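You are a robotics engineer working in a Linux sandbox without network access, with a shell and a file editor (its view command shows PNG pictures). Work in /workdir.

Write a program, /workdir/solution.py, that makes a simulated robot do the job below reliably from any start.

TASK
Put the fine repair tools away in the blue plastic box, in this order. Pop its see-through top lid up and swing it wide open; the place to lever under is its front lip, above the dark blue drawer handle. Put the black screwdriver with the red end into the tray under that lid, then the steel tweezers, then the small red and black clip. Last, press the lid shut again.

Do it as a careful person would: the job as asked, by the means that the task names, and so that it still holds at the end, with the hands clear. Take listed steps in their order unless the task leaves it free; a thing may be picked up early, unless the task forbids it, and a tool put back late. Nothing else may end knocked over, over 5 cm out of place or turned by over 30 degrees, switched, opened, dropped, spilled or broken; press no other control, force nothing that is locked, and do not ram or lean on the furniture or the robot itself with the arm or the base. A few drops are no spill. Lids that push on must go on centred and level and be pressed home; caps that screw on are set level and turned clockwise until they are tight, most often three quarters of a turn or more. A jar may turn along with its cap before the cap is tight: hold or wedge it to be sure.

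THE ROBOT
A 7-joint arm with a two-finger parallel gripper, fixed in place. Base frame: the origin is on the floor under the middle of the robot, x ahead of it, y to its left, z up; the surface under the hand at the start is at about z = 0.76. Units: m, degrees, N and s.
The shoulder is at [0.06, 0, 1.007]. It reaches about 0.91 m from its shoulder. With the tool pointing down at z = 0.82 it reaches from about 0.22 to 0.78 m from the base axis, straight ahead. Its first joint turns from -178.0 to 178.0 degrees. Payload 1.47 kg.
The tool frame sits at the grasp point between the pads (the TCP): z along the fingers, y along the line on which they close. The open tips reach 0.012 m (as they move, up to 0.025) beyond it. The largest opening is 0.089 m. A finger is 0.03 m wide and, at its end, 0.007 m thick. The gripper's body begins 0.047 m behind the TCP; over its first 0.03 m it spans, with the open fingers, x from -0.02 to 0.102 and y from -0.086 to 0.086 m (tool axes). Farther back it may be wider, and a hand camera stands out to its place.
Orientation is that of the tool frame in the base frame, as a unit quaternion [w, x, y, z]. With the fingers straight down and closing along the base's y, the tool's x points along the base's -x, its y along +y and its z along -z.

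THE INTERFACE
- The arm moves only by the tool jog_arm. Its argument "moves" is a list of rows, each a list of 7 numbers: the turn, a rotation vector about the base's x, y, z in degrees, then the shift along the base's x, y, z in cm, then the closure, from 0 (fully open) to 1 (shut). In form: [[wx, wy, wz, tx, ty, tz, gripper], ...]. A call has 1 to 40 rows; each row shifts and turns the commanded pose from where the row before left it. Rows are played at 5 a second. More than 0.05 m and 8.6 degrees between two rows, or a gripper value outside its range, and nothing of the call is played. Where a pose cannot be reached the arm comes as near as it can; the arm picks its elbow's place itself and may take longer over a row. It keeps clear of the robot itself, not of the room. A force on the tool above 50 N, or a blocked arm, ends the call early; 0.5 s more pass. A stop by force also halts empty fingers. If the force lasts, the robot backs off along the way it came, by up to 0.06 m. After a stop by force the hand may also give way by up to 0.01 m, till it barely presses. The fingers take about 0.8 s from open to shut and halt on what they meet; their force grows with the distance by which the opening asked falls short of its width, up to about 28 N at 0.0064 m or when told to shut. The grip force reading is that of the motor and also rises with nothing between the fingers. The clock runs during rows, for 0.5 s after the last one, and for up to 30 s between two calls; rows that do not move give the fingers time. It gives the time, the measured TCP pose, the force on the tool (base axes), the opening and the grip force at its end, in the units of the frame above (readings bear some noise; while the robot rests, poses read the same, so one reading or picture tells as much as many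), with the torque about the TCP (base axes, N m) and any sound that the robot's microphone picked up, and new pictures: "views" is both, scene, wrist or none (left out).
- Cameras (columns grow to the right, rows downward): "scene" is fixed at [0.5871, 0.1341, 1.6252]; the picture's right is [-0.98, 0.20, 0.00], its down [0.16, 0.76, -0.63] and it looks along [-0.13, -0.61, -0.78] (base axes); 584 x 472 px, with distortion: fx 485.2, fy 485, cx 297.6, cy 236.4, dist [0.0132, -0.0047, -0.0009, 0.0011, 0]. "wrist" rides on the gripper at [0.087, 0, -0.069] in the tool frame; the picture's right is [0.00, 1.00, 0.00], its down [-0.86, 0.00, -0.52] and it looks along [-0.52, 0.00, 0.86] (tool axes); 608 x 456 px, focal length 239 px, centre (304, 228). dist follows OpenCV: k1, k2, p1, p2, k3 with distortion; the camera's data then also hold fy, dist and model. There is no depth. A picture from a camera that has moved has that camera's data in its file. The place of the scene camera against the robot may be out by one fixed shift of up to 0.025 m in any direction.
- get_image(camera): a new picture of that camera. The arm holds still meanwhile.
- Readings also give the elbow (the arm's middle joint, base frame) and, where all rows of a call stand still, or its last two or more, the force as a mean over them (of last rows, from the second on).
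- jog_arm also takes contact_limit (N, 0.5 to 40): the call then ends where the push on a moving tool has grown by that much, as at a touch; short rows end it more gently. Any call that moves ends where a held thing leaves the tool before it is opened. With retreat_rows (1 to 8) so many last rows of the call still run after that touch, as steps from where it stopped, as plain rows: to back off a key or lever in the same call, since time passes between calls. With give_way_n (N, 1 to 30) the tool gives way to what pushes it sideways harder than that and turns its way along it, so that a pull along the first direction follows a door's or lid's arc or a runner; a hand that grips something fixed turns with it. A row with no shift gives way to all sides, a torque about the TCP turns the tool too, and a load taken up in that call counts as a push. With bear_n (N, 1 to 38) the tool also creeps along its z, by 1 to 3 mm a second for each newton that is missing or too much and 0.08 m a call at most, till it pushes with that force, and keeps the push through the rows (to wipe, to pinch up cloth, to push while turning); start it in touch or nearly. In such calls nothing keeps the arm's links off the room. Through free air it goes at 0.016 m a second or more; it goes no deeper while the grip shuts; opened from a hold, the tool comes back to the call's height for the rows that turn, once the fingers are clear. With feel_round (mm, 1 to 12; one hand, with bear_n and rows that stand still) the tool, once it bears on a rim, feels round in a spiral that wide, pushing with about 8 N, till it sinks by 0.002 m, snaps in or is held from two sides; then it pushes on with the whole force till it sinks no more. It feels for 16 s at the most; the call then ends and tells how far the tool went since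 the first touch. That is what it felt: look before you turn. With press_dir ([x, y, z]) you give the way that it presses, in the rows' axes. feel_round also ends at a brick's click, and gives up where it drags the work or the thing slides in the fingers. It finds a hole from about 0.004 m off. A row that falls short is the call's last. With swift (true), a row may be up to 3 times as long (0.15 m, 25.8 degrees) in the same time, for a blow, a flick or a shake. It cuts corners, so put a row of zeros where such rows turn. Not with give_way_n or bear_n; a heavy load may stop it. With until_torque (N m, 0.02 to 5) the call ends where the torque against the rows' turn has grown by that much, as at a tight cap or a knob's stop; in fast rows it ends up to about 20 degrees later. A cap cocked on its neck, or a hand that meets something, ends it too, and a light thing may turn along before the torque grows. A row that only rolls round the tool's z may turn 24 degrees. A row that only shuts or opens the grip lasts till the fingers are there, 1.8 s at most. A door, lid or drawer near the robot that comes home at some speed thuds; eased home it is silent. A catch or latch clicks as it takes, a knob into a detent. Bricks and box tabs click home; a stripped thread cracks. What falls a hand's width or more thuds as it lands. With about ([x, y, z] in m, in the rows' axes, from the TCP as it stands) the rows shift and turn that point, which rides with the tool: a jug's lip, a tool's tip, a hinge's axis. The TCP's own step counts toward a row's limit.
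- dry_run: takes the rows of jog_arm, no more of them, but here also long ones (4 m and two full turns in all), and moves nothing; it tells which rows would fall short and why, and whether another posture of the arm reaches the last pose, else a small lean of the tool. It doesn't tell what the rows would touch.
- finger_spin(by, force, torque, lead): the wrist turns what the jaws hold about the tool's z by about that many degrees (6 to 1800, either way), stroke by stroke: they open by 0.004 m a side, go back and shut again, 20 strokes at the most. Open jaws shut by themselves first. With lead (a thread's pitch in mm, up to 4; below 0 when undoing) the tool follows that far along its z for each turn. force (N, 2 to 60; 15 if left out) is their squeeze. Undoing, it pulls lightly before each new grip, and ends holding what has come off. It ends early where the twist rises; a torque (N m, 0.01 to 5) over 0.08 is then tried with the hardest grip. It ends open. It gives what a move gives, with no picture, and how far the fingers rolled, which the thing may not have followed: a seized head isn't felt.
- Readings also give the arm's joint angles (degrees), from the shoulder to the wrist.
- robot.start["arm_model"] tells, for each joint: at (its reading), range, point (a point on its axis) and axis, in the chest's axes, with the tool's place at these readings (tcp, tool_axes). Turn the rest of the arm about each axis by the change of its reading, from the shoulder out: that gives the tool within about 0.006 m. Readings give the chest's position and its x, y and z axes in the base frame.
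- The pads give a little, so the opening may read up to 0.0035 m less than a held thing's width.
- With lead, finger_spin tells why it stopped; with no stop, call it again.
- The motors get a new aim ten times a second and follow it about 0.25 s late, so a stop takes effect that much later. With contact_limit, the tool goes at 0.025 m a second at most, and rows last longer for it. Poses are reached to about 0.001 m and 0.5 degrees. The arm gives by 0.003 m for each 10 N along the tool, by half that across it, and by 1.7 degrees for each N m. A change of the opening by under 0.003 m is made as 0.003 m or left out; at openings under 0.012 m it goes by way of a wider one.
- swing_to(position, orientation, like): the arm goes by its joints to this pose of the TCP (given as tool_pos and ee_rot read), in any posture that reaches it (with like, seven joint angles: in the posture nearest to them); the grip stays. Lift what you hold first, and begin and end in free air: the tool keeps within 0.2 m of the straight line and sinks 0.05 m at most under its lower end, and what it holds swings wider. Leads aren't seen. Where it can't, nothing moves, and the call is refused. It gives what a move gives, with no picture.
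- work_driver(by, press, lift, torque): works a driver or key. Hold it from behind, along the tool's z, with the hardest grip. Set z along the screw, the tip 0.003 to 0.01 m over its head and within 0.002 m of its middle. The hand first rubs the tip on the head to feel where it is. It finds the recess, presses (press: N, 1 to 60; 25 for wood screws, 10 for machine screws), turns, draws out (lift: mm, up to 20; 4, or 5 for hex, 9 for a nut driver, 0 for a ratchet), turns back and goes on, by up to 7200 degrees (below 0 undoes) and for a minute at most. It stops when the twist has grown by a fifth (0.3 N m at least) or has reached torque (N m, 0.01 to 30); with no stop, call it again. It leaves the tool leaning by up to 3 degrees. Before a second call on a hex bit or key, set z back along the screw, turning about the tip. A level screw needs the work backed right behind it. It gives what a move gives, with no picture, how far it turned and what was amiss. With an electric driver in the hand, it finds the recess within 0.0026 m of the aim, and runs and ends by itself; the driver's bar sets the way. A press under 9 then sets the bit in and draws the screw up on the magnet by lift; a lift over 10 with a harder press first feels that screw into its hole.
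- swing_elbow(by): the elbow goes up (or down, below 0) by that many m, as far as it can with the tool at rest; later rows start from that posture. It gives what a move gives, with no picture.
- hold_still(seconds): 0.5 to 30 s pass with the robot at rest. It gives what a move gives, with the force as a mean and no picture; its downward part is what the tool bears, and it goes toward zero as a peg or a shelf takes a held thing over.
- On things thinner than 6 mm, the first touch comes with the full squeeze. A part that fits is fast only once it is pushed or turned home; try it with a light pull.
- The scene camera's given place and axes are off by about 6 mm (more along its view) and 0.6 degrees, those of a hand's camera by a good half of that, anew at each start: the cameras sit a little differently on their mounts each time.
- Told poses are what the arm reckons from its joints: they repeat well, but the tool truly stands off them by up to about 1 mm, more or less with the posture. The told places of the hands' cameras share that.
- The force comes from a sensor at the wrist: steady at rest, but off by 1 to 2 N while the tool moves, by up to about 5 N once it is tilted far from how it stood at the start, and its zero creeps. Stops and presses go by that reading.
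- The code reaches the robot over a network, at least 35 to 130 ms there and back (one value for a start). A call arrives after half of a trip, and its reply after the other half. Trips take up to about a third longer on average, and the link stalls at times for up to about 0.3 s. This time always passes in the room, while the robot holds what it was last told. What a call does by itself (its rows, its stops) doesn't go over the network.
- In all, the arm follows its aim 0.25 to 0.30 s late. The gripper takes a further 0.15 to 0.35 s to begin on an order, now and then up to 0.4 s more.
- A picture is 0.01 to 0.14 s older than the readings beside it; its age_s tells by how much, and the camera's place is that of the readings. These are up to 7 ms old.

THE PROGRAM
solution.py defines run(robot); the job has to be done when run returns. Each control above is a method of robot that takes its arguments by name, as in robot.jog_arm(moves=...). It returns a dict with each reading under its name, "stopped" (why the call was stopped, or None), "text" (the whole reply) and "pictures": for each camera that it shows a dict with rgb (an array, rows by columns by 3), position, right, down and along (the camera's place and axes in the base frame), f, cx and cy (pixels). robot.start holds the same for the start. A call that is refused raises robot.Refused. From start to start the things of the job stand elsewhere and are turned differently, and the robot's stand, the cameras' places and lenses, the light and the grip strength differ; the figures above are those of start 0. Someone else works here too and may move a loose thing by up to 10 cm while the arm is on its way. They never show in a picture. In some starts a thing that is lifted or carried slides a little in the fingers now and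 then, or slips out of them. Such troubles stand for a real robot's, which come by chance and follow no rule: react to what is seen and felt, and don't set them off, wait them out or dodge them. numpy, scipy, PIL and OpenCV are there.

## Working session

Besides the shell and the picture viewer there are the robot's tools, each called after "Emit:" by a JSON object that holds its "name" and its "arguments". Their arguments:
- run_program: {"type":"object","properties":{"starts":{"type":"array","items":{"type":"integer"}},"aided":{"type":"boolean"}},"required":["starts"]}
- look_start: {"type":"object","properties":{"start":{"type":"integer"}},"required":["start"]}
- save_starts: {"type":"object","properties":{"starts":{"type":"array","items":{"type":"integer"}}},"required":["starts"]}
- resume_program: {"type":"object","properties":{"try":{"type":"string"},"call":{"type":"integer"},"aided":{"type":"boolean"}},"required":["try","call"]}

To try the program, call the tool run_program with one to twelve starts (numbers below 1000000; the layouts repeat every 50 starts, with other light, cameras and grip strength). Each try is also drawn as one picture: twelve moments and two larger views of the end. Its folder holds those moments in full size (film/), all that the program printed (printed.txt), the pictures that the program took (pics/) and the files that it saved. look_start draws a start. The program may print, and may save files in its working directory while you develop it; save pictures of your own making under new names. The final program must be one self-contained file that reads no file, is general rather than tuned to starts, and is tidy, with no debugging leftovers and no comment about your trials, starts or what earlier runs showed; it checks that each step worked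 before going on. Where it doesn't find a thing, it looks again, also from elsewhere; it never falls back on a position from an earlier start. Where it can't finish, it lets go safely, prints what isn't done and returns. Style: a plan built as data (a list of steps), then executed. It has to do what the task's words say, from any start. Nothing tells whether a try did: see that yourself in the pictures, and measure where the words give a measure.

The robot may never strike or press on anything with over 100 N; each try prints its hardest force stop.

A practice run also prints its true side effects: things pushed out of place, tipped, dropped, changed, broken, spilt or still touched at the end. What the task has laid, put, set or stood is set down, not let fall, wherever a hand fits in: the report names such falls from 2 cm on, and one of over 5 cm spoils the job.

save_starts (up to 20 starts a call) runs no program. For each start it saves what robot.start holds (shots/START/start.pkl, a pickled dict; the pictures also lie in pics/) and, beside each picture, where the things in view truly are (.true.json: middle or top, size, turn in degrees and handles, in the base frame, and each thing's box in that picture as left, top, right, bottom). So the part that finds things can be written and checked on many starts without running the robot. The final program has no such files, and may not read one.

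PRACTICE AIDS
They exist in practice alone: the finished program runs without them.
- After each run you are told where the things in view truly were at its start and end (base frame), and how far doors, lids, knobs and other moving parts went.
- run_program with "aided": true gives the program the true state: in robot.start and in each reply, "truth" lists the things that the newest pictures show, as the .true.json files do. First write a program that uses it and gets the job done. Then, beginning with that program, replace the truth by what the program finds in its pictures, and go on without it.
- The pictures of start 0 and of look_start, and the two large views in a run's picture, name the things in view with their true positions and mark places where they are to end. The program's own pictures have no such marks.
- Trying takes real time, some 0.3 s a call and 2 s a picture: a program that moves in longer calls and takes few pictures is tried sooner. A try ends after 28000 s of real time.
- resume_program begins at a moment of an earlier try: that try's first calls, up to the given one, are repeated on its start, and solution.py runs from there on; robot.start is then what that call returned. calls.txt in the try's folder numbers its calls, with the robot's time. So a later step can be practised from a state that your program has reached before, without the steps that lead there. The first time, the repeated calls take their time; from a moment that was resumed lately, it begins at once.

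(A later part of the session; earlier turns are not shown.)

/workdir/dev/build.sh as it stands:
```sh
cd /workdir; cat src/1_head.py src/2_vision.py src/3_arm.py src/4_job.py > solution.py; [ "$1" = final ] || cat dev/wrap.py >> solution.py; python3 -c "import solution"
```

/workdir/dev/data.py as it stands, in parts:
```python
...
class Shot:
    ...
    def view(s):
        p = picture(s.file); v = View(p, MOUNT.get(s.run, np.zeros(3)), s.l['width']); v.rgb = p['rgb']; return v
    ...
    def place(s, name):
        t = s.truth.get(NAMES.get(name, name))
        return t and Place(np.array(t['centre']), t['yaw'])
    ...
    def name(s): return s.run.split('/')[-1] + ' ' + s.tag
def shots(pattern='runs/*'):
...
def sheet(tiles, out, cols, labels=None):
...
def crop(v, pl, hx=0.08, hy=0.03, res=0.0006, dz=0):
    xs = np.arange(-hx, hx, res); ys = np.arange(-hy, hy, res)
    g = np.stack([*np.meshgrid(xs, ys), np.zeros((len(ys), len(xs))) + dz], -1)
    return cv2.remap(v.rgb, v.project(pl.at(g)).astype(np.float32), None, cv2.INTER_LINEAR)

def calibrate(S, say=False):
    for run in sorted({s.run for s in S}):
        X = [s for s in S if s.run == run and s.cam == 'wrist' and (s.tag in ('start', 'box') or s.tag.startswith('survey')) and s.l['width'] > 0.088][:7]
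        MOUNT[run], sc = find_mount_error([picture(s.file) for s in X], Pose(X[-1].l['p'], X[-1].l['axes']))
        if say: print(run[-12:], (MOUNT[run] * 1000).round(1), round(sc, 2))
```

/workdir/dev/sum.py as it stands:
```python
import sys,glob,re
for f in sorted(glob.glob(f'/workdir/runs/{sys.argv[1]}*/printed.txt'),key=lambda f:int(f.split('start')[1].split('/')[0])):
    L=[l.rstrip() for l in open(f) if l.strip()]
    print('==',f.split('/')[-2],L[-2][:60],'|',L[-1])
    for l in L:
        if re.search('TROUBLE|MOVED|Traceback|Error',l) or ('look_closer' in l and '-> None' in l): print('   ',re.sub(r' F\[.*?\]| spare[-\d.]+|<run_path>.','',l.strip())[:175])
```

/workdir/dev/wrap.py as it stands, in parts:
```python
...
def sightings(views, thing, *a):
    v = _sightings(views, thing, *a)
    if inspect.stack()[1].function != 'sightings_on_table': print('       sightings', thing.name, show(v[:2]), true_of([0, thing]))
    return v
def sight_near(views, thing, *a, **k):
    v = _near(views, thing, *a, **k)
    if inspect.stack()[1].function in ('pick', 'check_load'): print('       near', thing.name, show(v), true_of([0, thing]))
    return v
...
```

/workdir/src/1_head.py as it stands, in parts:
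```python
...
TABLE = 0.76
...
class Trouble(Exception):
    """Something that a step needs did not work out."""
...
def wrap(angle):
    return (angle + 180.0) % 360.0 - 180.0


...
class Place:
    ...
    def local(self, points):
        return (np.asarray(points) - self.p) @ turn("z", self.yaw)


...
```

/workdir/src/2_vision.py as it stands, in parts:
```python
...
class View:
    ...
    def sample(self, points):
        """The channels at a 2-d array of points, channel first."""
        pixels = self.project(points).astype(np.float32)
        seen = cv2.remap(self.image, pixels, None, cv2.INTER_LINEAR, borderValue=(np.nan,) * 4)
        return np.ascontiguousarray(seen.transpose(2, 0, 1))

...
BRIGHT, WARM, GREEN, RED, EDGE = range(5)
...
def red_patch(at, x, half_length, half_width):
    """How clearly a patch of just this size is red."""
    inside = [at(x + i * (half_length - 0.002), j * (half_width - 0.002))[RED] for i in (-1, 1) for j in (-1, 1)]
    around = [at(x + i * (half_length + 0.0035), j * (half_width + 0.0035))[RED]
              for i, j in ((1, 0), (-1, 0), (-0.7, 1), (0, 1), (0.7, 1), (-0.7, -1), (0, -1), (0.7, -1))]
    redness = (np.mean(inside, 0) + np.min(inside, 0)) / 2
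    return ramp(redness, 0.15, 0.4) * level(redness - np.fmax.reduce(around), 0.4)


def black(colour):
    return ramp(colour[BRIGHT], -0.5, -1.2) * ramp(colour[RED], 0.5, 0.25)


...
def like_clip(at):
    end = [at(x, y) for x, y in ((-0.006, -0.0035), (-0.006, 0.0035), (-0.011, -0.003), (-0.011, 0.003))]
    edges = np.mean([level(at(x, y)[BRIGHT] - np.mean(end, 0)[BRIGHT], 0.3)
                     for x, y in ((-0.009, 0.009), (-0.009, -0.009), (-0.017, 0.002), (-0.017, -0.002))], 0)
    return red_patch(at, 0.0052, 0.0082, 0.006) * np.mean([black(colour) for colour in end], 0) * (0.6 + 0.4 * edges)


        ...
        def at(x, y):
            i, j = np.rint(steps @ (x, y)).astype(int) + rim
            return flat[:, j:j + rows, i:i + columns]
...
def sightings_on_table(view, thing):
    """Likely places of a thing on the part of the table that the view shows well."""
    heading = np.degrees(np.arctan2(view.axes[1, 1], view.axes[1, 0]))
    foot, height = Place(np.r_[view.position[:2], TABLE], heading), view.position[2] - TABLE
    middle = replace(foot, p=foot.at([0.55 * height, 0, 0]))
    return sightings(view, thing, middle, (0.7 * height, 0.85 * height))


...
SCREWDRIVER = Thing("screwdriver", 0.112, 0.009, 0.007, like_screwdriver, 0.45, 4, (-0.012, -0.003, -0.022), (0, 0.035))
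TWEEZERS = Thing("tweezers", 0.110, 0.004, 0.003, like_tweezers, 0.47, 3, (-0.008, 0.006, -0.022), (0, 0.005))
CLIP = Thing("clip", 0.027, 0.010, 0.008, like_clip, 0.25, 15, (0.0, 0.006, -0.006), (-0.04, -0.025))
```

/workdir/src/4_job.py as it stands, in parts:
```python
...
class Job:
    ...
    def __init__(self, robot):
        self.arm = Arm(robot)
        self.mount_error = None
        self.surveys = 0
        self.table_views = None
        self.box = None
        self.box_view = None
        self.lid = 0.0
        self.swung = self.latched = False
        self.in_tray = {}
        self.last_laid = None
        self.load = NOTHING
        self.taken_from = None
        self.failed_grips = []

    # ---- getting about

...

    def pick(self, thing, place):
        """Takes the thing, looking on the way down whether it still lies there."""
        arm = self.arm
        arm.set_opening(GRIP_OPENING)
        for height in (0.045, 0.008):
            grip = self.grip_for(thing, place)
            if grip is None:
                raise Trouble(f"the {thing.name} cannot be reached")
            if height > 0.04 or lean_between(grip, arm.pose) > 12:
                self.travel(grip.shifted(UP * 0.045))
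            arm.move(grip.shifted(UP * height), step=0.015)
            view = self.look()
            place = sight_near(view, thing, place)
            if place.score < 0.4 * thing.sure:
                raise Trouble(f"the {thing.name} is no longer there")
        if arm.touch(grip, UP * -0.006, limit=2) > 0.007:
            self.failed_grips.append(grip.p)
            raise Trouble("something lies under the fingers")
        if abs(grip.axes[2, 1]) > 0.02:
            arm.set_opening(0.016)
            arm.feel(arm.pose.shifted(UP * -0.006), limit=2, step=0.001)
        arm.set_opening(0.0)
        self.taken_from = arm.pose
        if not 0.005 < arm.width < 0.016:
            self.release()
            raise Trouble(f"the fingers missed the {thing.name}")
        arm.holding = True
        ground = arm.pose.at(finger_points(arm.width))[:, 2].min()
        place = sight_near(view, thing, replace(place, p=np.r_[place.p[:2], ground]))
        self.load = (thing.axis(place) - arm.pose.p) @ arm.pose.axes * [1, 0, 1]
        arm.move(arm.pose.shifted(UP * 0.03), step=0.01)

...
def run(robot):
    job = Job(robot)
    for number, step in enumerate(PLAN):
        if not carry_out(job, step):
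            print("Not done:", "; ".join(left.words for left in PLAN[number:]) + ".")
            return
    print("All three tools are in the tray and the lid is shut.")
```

```bash
cd /workdir; python3 dev/sum.py 012 | cut -c1-220 | head -50
```

```text
== 012_start7 All three tools are in the tray and the lid is shut. | cpu 73 clock 336.1
== 012_start13 All three tools are in the tray and the lid is shut. | cpu 72 clock 337.0
== 012_start14 All three tools are in the tray and the lid is shut. | cpu 82 clock 397.6
    MOVED red clip [0.384, -0.447, 0.765] -158.0 -> [0.297, -0.409, 0.765] -161.0 0 at down red clip
    TROUBLE Trouble: the clip is no longer there <[0.3823, -0.4489, 0.7675] h22 pitch-0 side-0> w0.0295 j[-20, 35, -38, 108, 29, 47, 84]   None
== 012_start20 All three tools are in the tray and the lid is shut. | cpu 72 clock 348.3
== 012_start23 Not done: put the clip into the tray; press the lid shut. | cpu 103 clock 543.8
    TROUBLE Trouble: the clip is no longer there <[0.2163, -0.1033, 0.772] h-147 pitch15 side0> w0.0292 j[23, -44, -53, 173, -53, 64, -14]   None
    TROUBLE Trouble: the clip is no longer there <[0.2166, -0.1033, 0.7717] h-142 pitch15 side-0> w0.0292 j[-3, -34, -23, 176, -34, 50, -34]   None
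    TROUBLE Trouble: the clip is no longer there <[0.2169, -0.1028, 0.7718] h-143 pitch15 side0> w0.0292 j[-4, -34, -21, 176, -33, 50, -33]   None
    TROUBLE Trouble: the clip is no longer there <[0.2164, -0.1038, 0.7714] h-148 pitch15 side-0> w0.0296 j[-1, -33, -25, 175, -34, 50, -29]   None
    TROUBLE Trouble: the clip is no longer there <[0.2148, -0.1022, 0.7719] h-150 pitch15 side0> w0.0292 j[-5, -33, -20, 176, -30, 50, -29]   None
    TROUBLE Trouble: the clip is no longer there <[0.2163, -0.1032, 0.7715] h-143 pitch15 side0> w0.0292 j[-5, -34, -19, 176, -32, 49, -34]   None
== 012_start25 All three tools are in the tray and the lid is shut. | cpu 70 clock 343.7
== 012_start26 All three tools are in the tray and the lid is shut. | cpu 71 clock 328.4
== 012_start29 All three tools are in the tray and the lid is shut. | cpu 70 clock 329.2
== 012_start37 All three tools are in the tray and the lid is shut. | cpu 96 clock 414.7
    TROUBLE Slipped: it slipped out of the fingers <[0.4856, -0.364, 0.796] h24 pitch-6 side-16> w0.0 j[18, 39, -58, 117, 34, 34, 99] stopped in row 40:  stopped in row 40: the he
    MOVED steel tweezers [0.415, -0.195, 0.76] -82.0 -> [0.493, -0.348, 0.76] 38.0 2 at survey
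== 012_start39 All three tools are in the tray and the lid is shut. | cpu 71 clock 344.8
```

```bash
cd /workdir && cat > dev/dn.py <<'E'
exec(open('/workdir/dev/data.py').read())
S=[s for s in shots('runs/012*') if s.cam=='wrist']; calibrate(S)
T=[];L=[]
for s in S:
    if s.tag in('down red clip',) and not any(l.startswith(s.run[-7:]) for l in L):
        v=s.view; t=s.place('clip'); p=sight_near(v,CLIP,t)
        im=v.rgb.copy().astype(float); im[np.isnan(v.image[...,0])]*=[0.5,1,0.5]; im[np.isnan(v.image[...,0])]+=[0,40,0]
        T.append(im[130:350,190:420]); L.append(f'{s.run[-7:]} {p.score:.2f} pitch {np.degrees(np.arcsin(-s.l["axes"][2,0])):.0f}')
sheet(T,'v/a.png',5,L)
E
python3 dev/dn.py; grep -h 'near clip' runs/012*/printed.txt | awk '{print $7}' | tr '\n' ' '; echo; grep -h 'near tweez' runs/012*/printed.txt | awk '{print $7}' | tr '\n' ' '; echo;  grep -h 'near screw' runs/012*/printed.txt | awk '{print $7}' | tr '\n' ' '
```

```text
s0.59] s0.39] s0.39] s0.00] s0.66] s0.00] s0.65] s0.48] s0.51] s0.42] s0.65] s0.54] s0.55] s0.00] s0.37] s0.00] s0.24] s0.04] s0.32] s0.00] s0.31] s0.01] s0.25] s0.04] s0.28] s0.01] s0.55] s0.51] s0.53] s0.00] s0.59] s0.36] s0.33] s0.00] s0.64] s0.59] s0.59] s0.00] s0.69] s0.62] s0.62] s0.30] s0.66] s0.56] s0.56] s0.00] s0.57] s0.38] s0.37] s0.02] 
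s0.59] s0.75] s0.72] s0.21] s0.58] s0.51] s0.61] s0.18] s0.34] s0.39] s0.40] s0.22] s0.63] s0.63] s0.65] s0.22] s0.56] s0.54] s0.54] s0.23] s0.29] s0.38] s0.39] s0.20] s0.71] s0.59] s0.60] s0.23] s0.41] s0.67] s0.66] s0.61] s0.48] s0.50] s0.33] s0.52] s0.55] s0.57] s0.23] s0.53] s0.50] s0.47] s0.24] 
s0.71] s0.69] s0.69] s0.61] s0.58] s0.56] s0.52] s0.48] s0.70] s0.64] s0.67] s0.54] s0.65] s0.63] s0.64] s0.59] s0.69] s0.65] s0.68] s0.40] s0.69] s0.66] s0.65] s0.44] s0.62] s0.61] s0.61] s0.54] s0.67] s0.60] s0.61] s0.57] s0.64] s0.64] s0.60] s0.51] s0.60] s0.52] s0.50] s0.46] 
```

View /workdir/v/a.png

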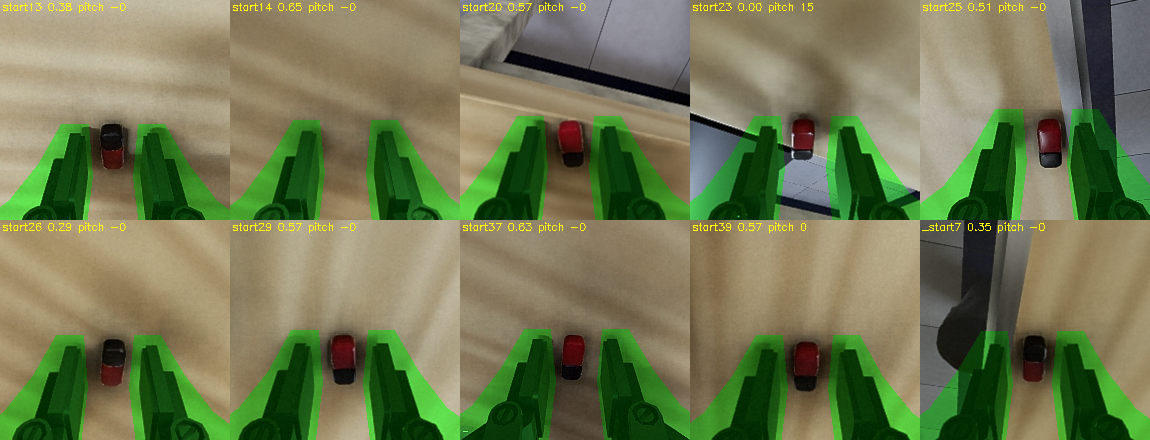

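```bash
cd /workdir && python3 - <<'E'
def edit(p,*pairs):
    s=open(p).read()
    for a,b in pairs:
        assert s.count(a)==1,(a,s.count(a)); s=s.replace(a,b)
    open(p,'w').write(s)
edit('src/2_vision.py',('''    return red_patch(at, 0.0052, 0.0082, 0.006) * np.mean([black(colour) for colour in end], 0) * (0.6 + 0.4 * edges)
''','''    dark = np.mean([black(colour) for colour in end], 0)
    return red_patch(at, 0.0052, 0.0082, 0.006) * (0.35 + 0.65 * dark) * (0.6 + 0.4 * edges)
'''))
edit('src/4_job.py',('''            place = sight_near(view, thing, place)
            if place.score < 0.4 * thing.sure:
                raise Trouble(f"the {thing.name} is no longer there")
''','''            place = self.confirm(view, thing, place)
'''),('''    def pick(self, thing, place):''','''    def confirm(self, view, thing, place):
        """The thing's place in a new view. Where it was missed and then found again, a glint hides it."""
        seen = sight_near(view, thing, place)
        if seen.score > 0.4 * thing.sure:
            return seen
        if all(np.linalg.norm(place.p - missed) > 0.01 for missed in self.missed_at):
            self.missed_at.append(place.p)
            raise Trouble(f"the {thing.name} is no longer there")
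        return place

    def pick(self, thing, place):'''),
('''        self.failed_grips = []
''','''        self.failed_grips = []
        self.missed_at = []
'''),
('''        place = sight_near(view, thing, replace(place, p=np.r_[place.p[:2], ground]))
''','''        place = self.confirm(view, thing, replace(place, p=np.r_[place.p[:2], ground]))
'''))
edit('dev/wrap.py',("in ('pick', 'check_load')","in ('confirm', 'check_load')"))
E
python3 dev/dn.py; cat > dev/cl.py <<'E'
exec(open('/workdir/dev/data.py').read())
S=[s for s in shots('runs/01*') if s.cam=='wrist']; calibrate(S)
for kind in ('far','near','down'):
    T=[];F=[]
    for s in S:
        if not s.tag.startswith(kind): continue
        v=s.view; t=s.place('clip')
        if 'clip' in s.tag:
            p=sight_near(v,CLIP,t); T.append(round(p.score,2))
            if kind=='far':
                q=sightings(v,CLIP,t,(.05,.05))[0]
                if np.linalg.norm((q.p-t.p)[:2])>.004: print('off',s.name,t.local(q.p).round(3),q.score)
        if kind=='far':
            F+=[(round(p.score,2),s.name[4:]) for p in sightings_on_table(v,CLIP) if t is None or np.linalg.norm((p.p-t.p)[:2])>.02 and np.linalg.norm((p.p-s.place('screwdriver').p)[:2])>.07][:1]
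    print(kind,np.sort(T)[:12],[(float(a),b) for a,b in sorted(F)[::-1][:6]])
E
python3 dev/cl.py
```

```text
off 012_start14 far red clip [0.004 0.002 0.   ] 0.5783430337905884
off 012_start23 far red clip [ 0.006 -0.003  0.   ] 0.30143624544143677
off 012_start23 far red clip [ 0.006 -0.003  0.   ] 0.32912907004356384
off 012_start23 far red clip [ 0.006 -0.001  0.   ] 0.32841479778289795
off 012_start23 far red clip [ 0.006 -0.003  0.   ] 0.3197602927684784
off 012_start23 far red clip [ 0.005 -0.003  0.   ] 0.32334059476852417
off 012_start23 far red clip [ 0.006 -0.003  0.   ] 0.33065474033355713
off 012_start25 far red clip [ 0.005 -0.     0.   ] 0.4456973969936371
far [0.31 0.31 0.32 0.33 0.33 0.33 0.45 0.52 0.54 0.55 0.56 0.58] [(0.34, 'start29 far precision screwdriver'), (0.33, 'start37 far precision screwdriver'), (0.33, 'start10 far precision screwdriver'), (0.31, 'start13 far precision screwdriver'), (0.29, 'start7 far precision screwdriver'), (0.27, 'start36 far precision screwdriver')]
near [0.44 0.44 0.45 0.47 0.48 0.48 0.52 0.54 0.55 0.55 0.55 0.56] []
down [0.   0.   0.   0.   0.   0.   0.29 0.32 0.33 0.34 0.35 0.38] []
```

```bash
cd /workdir && cat > dev/cl2.py <<'E'
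exec(open('/workdir/dev/data.py').read())
S=[s for s in shots('runs/012_start2[36]') if s.cam=='wrist']; calibrate(S,True)
T=[];L=[];seen=set()
for s in S:
    if 'clip' not in s.tag or (s.run,s.tag) in seen or s.tag.startswith(('over','tray')): continue
    seen.add((s.run,s.tag)); v=s.view; t=s.place('clip'); t=replace(t,p=np.r_[t.p[:2],TABLE])
    p=sight_near(v,CLIP,t); print(s.name,t.local(p.p).round(4),round(wrap(p.yaw-t.yaw)),round(p.score,2),t.local(v.position).round(3))
    T.append(crop(v,t,.03,.02,.0002,.008)); L.append(s.name[4:])
    g=np.array([[[x,0,.008] for x in np.arange(-.018,.02,.003)]]); c=v.sample(t.at(g))[:,0]; print('  B',c[0].round(1),'\n  R',c[3].round(1))
sheet(T,'v/a.png',6,L)
E
python3 dev/cl2.py
```

```text
/012_start23 [-0.7  0.3  3.1] 1.25
/012_start26 [2.2 0.8 0.1] 1.22
012_start23 far red clip [ 0.0035 -0.0015  0.    ] -4 0.32 [ 0.106 -0.003  0.197]
  B [-0.5 -0.5 -0.9 -1.  -1.1 -1.2 -0.8 -0.8 -0.8 -0.8 -0.8 -1.3 -0.8] 
  R [-0.1 -0.1 -0.1 -0.1 -0.1  0.1  0.8  1.   1.   0.9  0.9  1.   0.3]
012_start23 near red clip [ 0.0035 -0.003   0.    ] 8 0.4 [ 0.109 -0.012  0.115]
  B [-1.9 -1.9 -1.1 -1.  -1.  -1.2 -0.9 -0.9 -0.9 -0.9 -0.9 -1.3 -1.5] 
  R [-0.  -0.  -0.1 -0.1 -0.1  0.2  1.   1.   1.   1.   1.   1.2  1.1]
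012_start23 down red clip [ 0.0055 -0.002   0.    ] 4 0.0 [0.11  0.001 0.077]
  B [ 0.  -0.  -1.1 -1.1 -1.1 -1.6 -1.  -1.1 -1.1 -1.1 -0.9 -1.2 -1.5] 
  R [-0.2 -0.1 -0.1 -0.1 -0.1  0.8  0.9  0.9  0.9  0.9  0.8  1.1  1.2]
012_start26 far red clip [-0.001 -0.002  0.   ] 4 0.64 [-0.085  0.006  0.224]
  B [-0.2 -1.5 -1.4 -1.7 -1.6 -1.5 -1.  -1.1 -1.1 -1.1 -0.8 -0.3 -0.2] 
  R [ 0.1  0.1 -0.   0.1  0.   0.8  1.3  1.4  1.4  1.3  0.7  0.2  0.1]
012_start26 near red clip [-0.0005 -0.001   0.    ] 4 0.59 [-0.088 -0.002  0.139]
  B [-0.4 -1.6 -1.3 -1.6 -1.6 -1.6 -1.1 -1.  -1.  -1.  -0.9 -0.3 -0.2] 
  R [ 0.1  0.1  0.  -0.   0.1  0.2  1.3  1.3  1.2  1.2  0.8  0.1  0.1]
012_start26 down red clip [-0.     -0.0005  0.    ] -4 0.34 [-0.086 -0.007  0.101]
  B [-1.9 -1.7 -1.2 -1.5 -1.4 -1.4 -1.2 -1.2 -1.1 -1.1 -1.  -0.6 -0.5] 
  R [0.1 0.1 0.  0.  0.  0.1 0.9 0.8 0.7 0.7 0.5 0.1 0.1]
```

View /workdir/v/a.png

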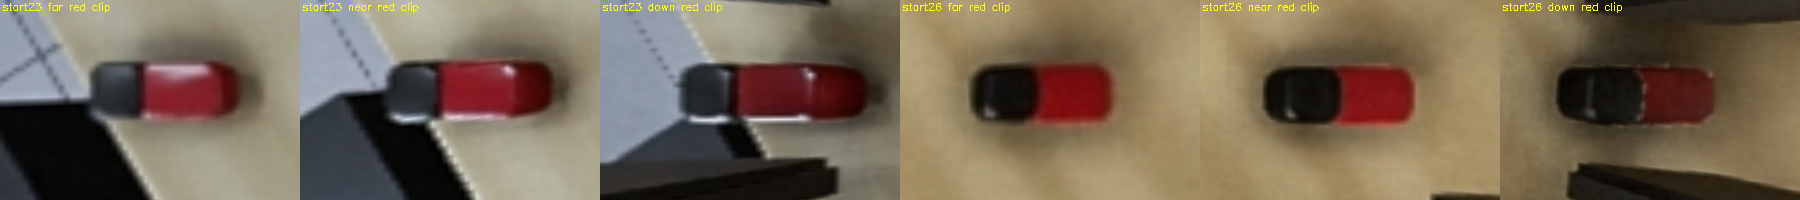

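```bash
cd /workdir && cat > dev/edit.py <<'E'
def edit(p,*pairs):
    s=open(p).read()
    for a,b in pairs:
        assert s.count(a)==1,(a,s.count(a)); s=s.replace(a,b)
    open(p,'w').write(s)
E
python3 - <<'E'
exec(open('dev/edit.py').read())
edit('src/2_vision.py',("* (0.35 + 0.65 * dark) *","* (0.1 + 0.9 * dark) *"),
('''    around = [at(x + i * (half_length + 0.0035), j * (half_width + 0.0035))[RED]
              for i, j in ((1, 0), (-1, 0), (-0.7, 1), (0, 1), (0.7, 1), (-0.7, -1), (0, -1), (0.7, -1))]
''','''    around = [at(x + i * half_length, j * (half_width + 0.0035))[RED] for i in (-1, 0, 1) for j in (-1, 1)]
    around += [at(x + i * (half_length + 0.009), 0)[RED] for i in (-1, 1)]
'''))
edit('src/4_job.py',("Where it was missed and then found again, a glint hides it.","A place where it was missed and then found again stands."))
E
python3 dev/cl.py & python3 dev/ev.py s far,near,down 'runs/012*'; wait
```

```text
off 012_start23 far red clip [ 0.006 -0.002  0.   ] 0.29292723536491394
off 012_start23 far red clip [ 0.006 -0.003  0.   ] 0.30506032705307007
off 012_start23 far red clip [ 0.005 -0.003  0.   ] 0.3129611611366272
off 012_start23 far red clip [ 0.006 -0.003  0.   ] 0.30891093611717224
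off 012_start23 far red clip [ 0.006 -0.002  0.   ] 0.29228106141090393
off 012_start23 far red clip [ 0.006 -0.003  0.   ] 0.3085070252418518
off 012_start25 far red clip [ 0.005 -0.     0.   ] 0.43256327509880066
far [0.29 0.29 0.29 0.31 0.31 0.31 0.43 0.5  0.54 0.55 0.56 0.57] [(0.31, 'start37 far precision screwdriver'), (0.26, 'start7 far precision screwdriver'), (0.26, 'start37 far precision screwdriver'), (0.26, 'start29 far precision screwdriver'), (0.26, 'start10 far precision screwdriver'), (0.25, 'start14 far precision screwdriver')]
near [0.47 0.49 0.49 0.5  0.5  0.52 0.52 0.55 0.55 0.55 0.56 0.56] []
down [0.29 0.32 0.33 0.33 0.34 0.35 0.35 0.35 0.35 0.37 0.38 0.4 ] []Traceback (most recent call last):
  File "/workdir/dev/ev.py", line 19, in <module>
    else: c=sightings([v],thing,np.r_[t.p[:2],TABLE],(0.13,0.13))
            ~~~~~~~~~^^^^^^^^^^^^^^^^^^^^^^^^^^^^^^^^^^^^^^^^^^^^
  File "src", line 473, in sightings
  File "src", line 444, in best_matches
AttributeError: 'numpy.ndarray' object has no attribute 'at'
```

```bash
cd /workdir && cat > dev/cl3.py <<'E'
exec(open('/workdir/dev/data.py').read())
S=[s for s in shots('runs/012*') if s.cam=='wrist']; calibrate(S)
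F=[];SS=[];SF=[]
for s in S:
    if s.tag!='far precision screwdriver': continue
    v=s.view; t=s.place('screwdriver')
    F+=[(p,v) for p in sightings_on_table(v,CLIP)[:3] if np.linalg.norm((p.p-t.p)[:2])>.07]
    c=sightings(v,SCREWDRIVER,replace(t,p=np.r_[t.p[:2],TABLE]),(.13,.13))
    SS+=[p.score for p in c if np.linalg.norm((p.p-t.p)[:2])<.01]; SF+=[p.score for p in c if np.linalg.norm((p.p-t.p)[:2])>.01]
F.sort(key=lambda r:-r[0].score); print(np.sort(SS).round(2),np.sort(SF)[::-1][:6].round(2))
sheet([crop(v,p,.04,.025,.0003,.008) for p,v in F[:6]],'v/a.png',6,[f'{p.score:.2f} {p.p.round(2)}' for p,v in F])
E
python3 dev/cl3.py
```

```text
[0.51 0.64 0.68 0.68 0.68 0.68 0.69 0.69 0.69 0.7 ] [0.39 0.38 0.37 0.37 0.37 0.36]
```

View /workdir/v/a.png

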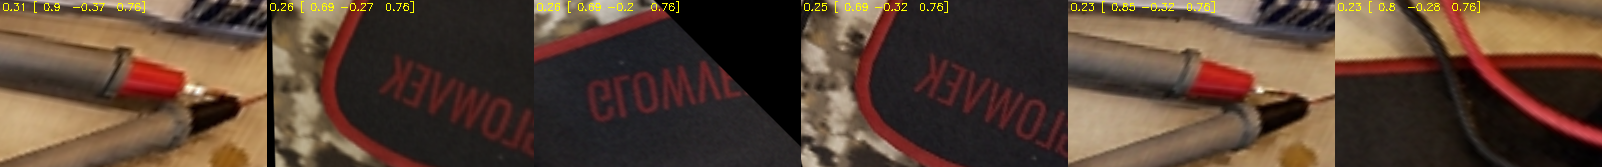

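```bash
cd /workdir && sed -i 's/like_clip, 0.25,/like_clip, 0.33,/' src/2_vision.py && sh dev/build.sh
```

```text
(no output)
```

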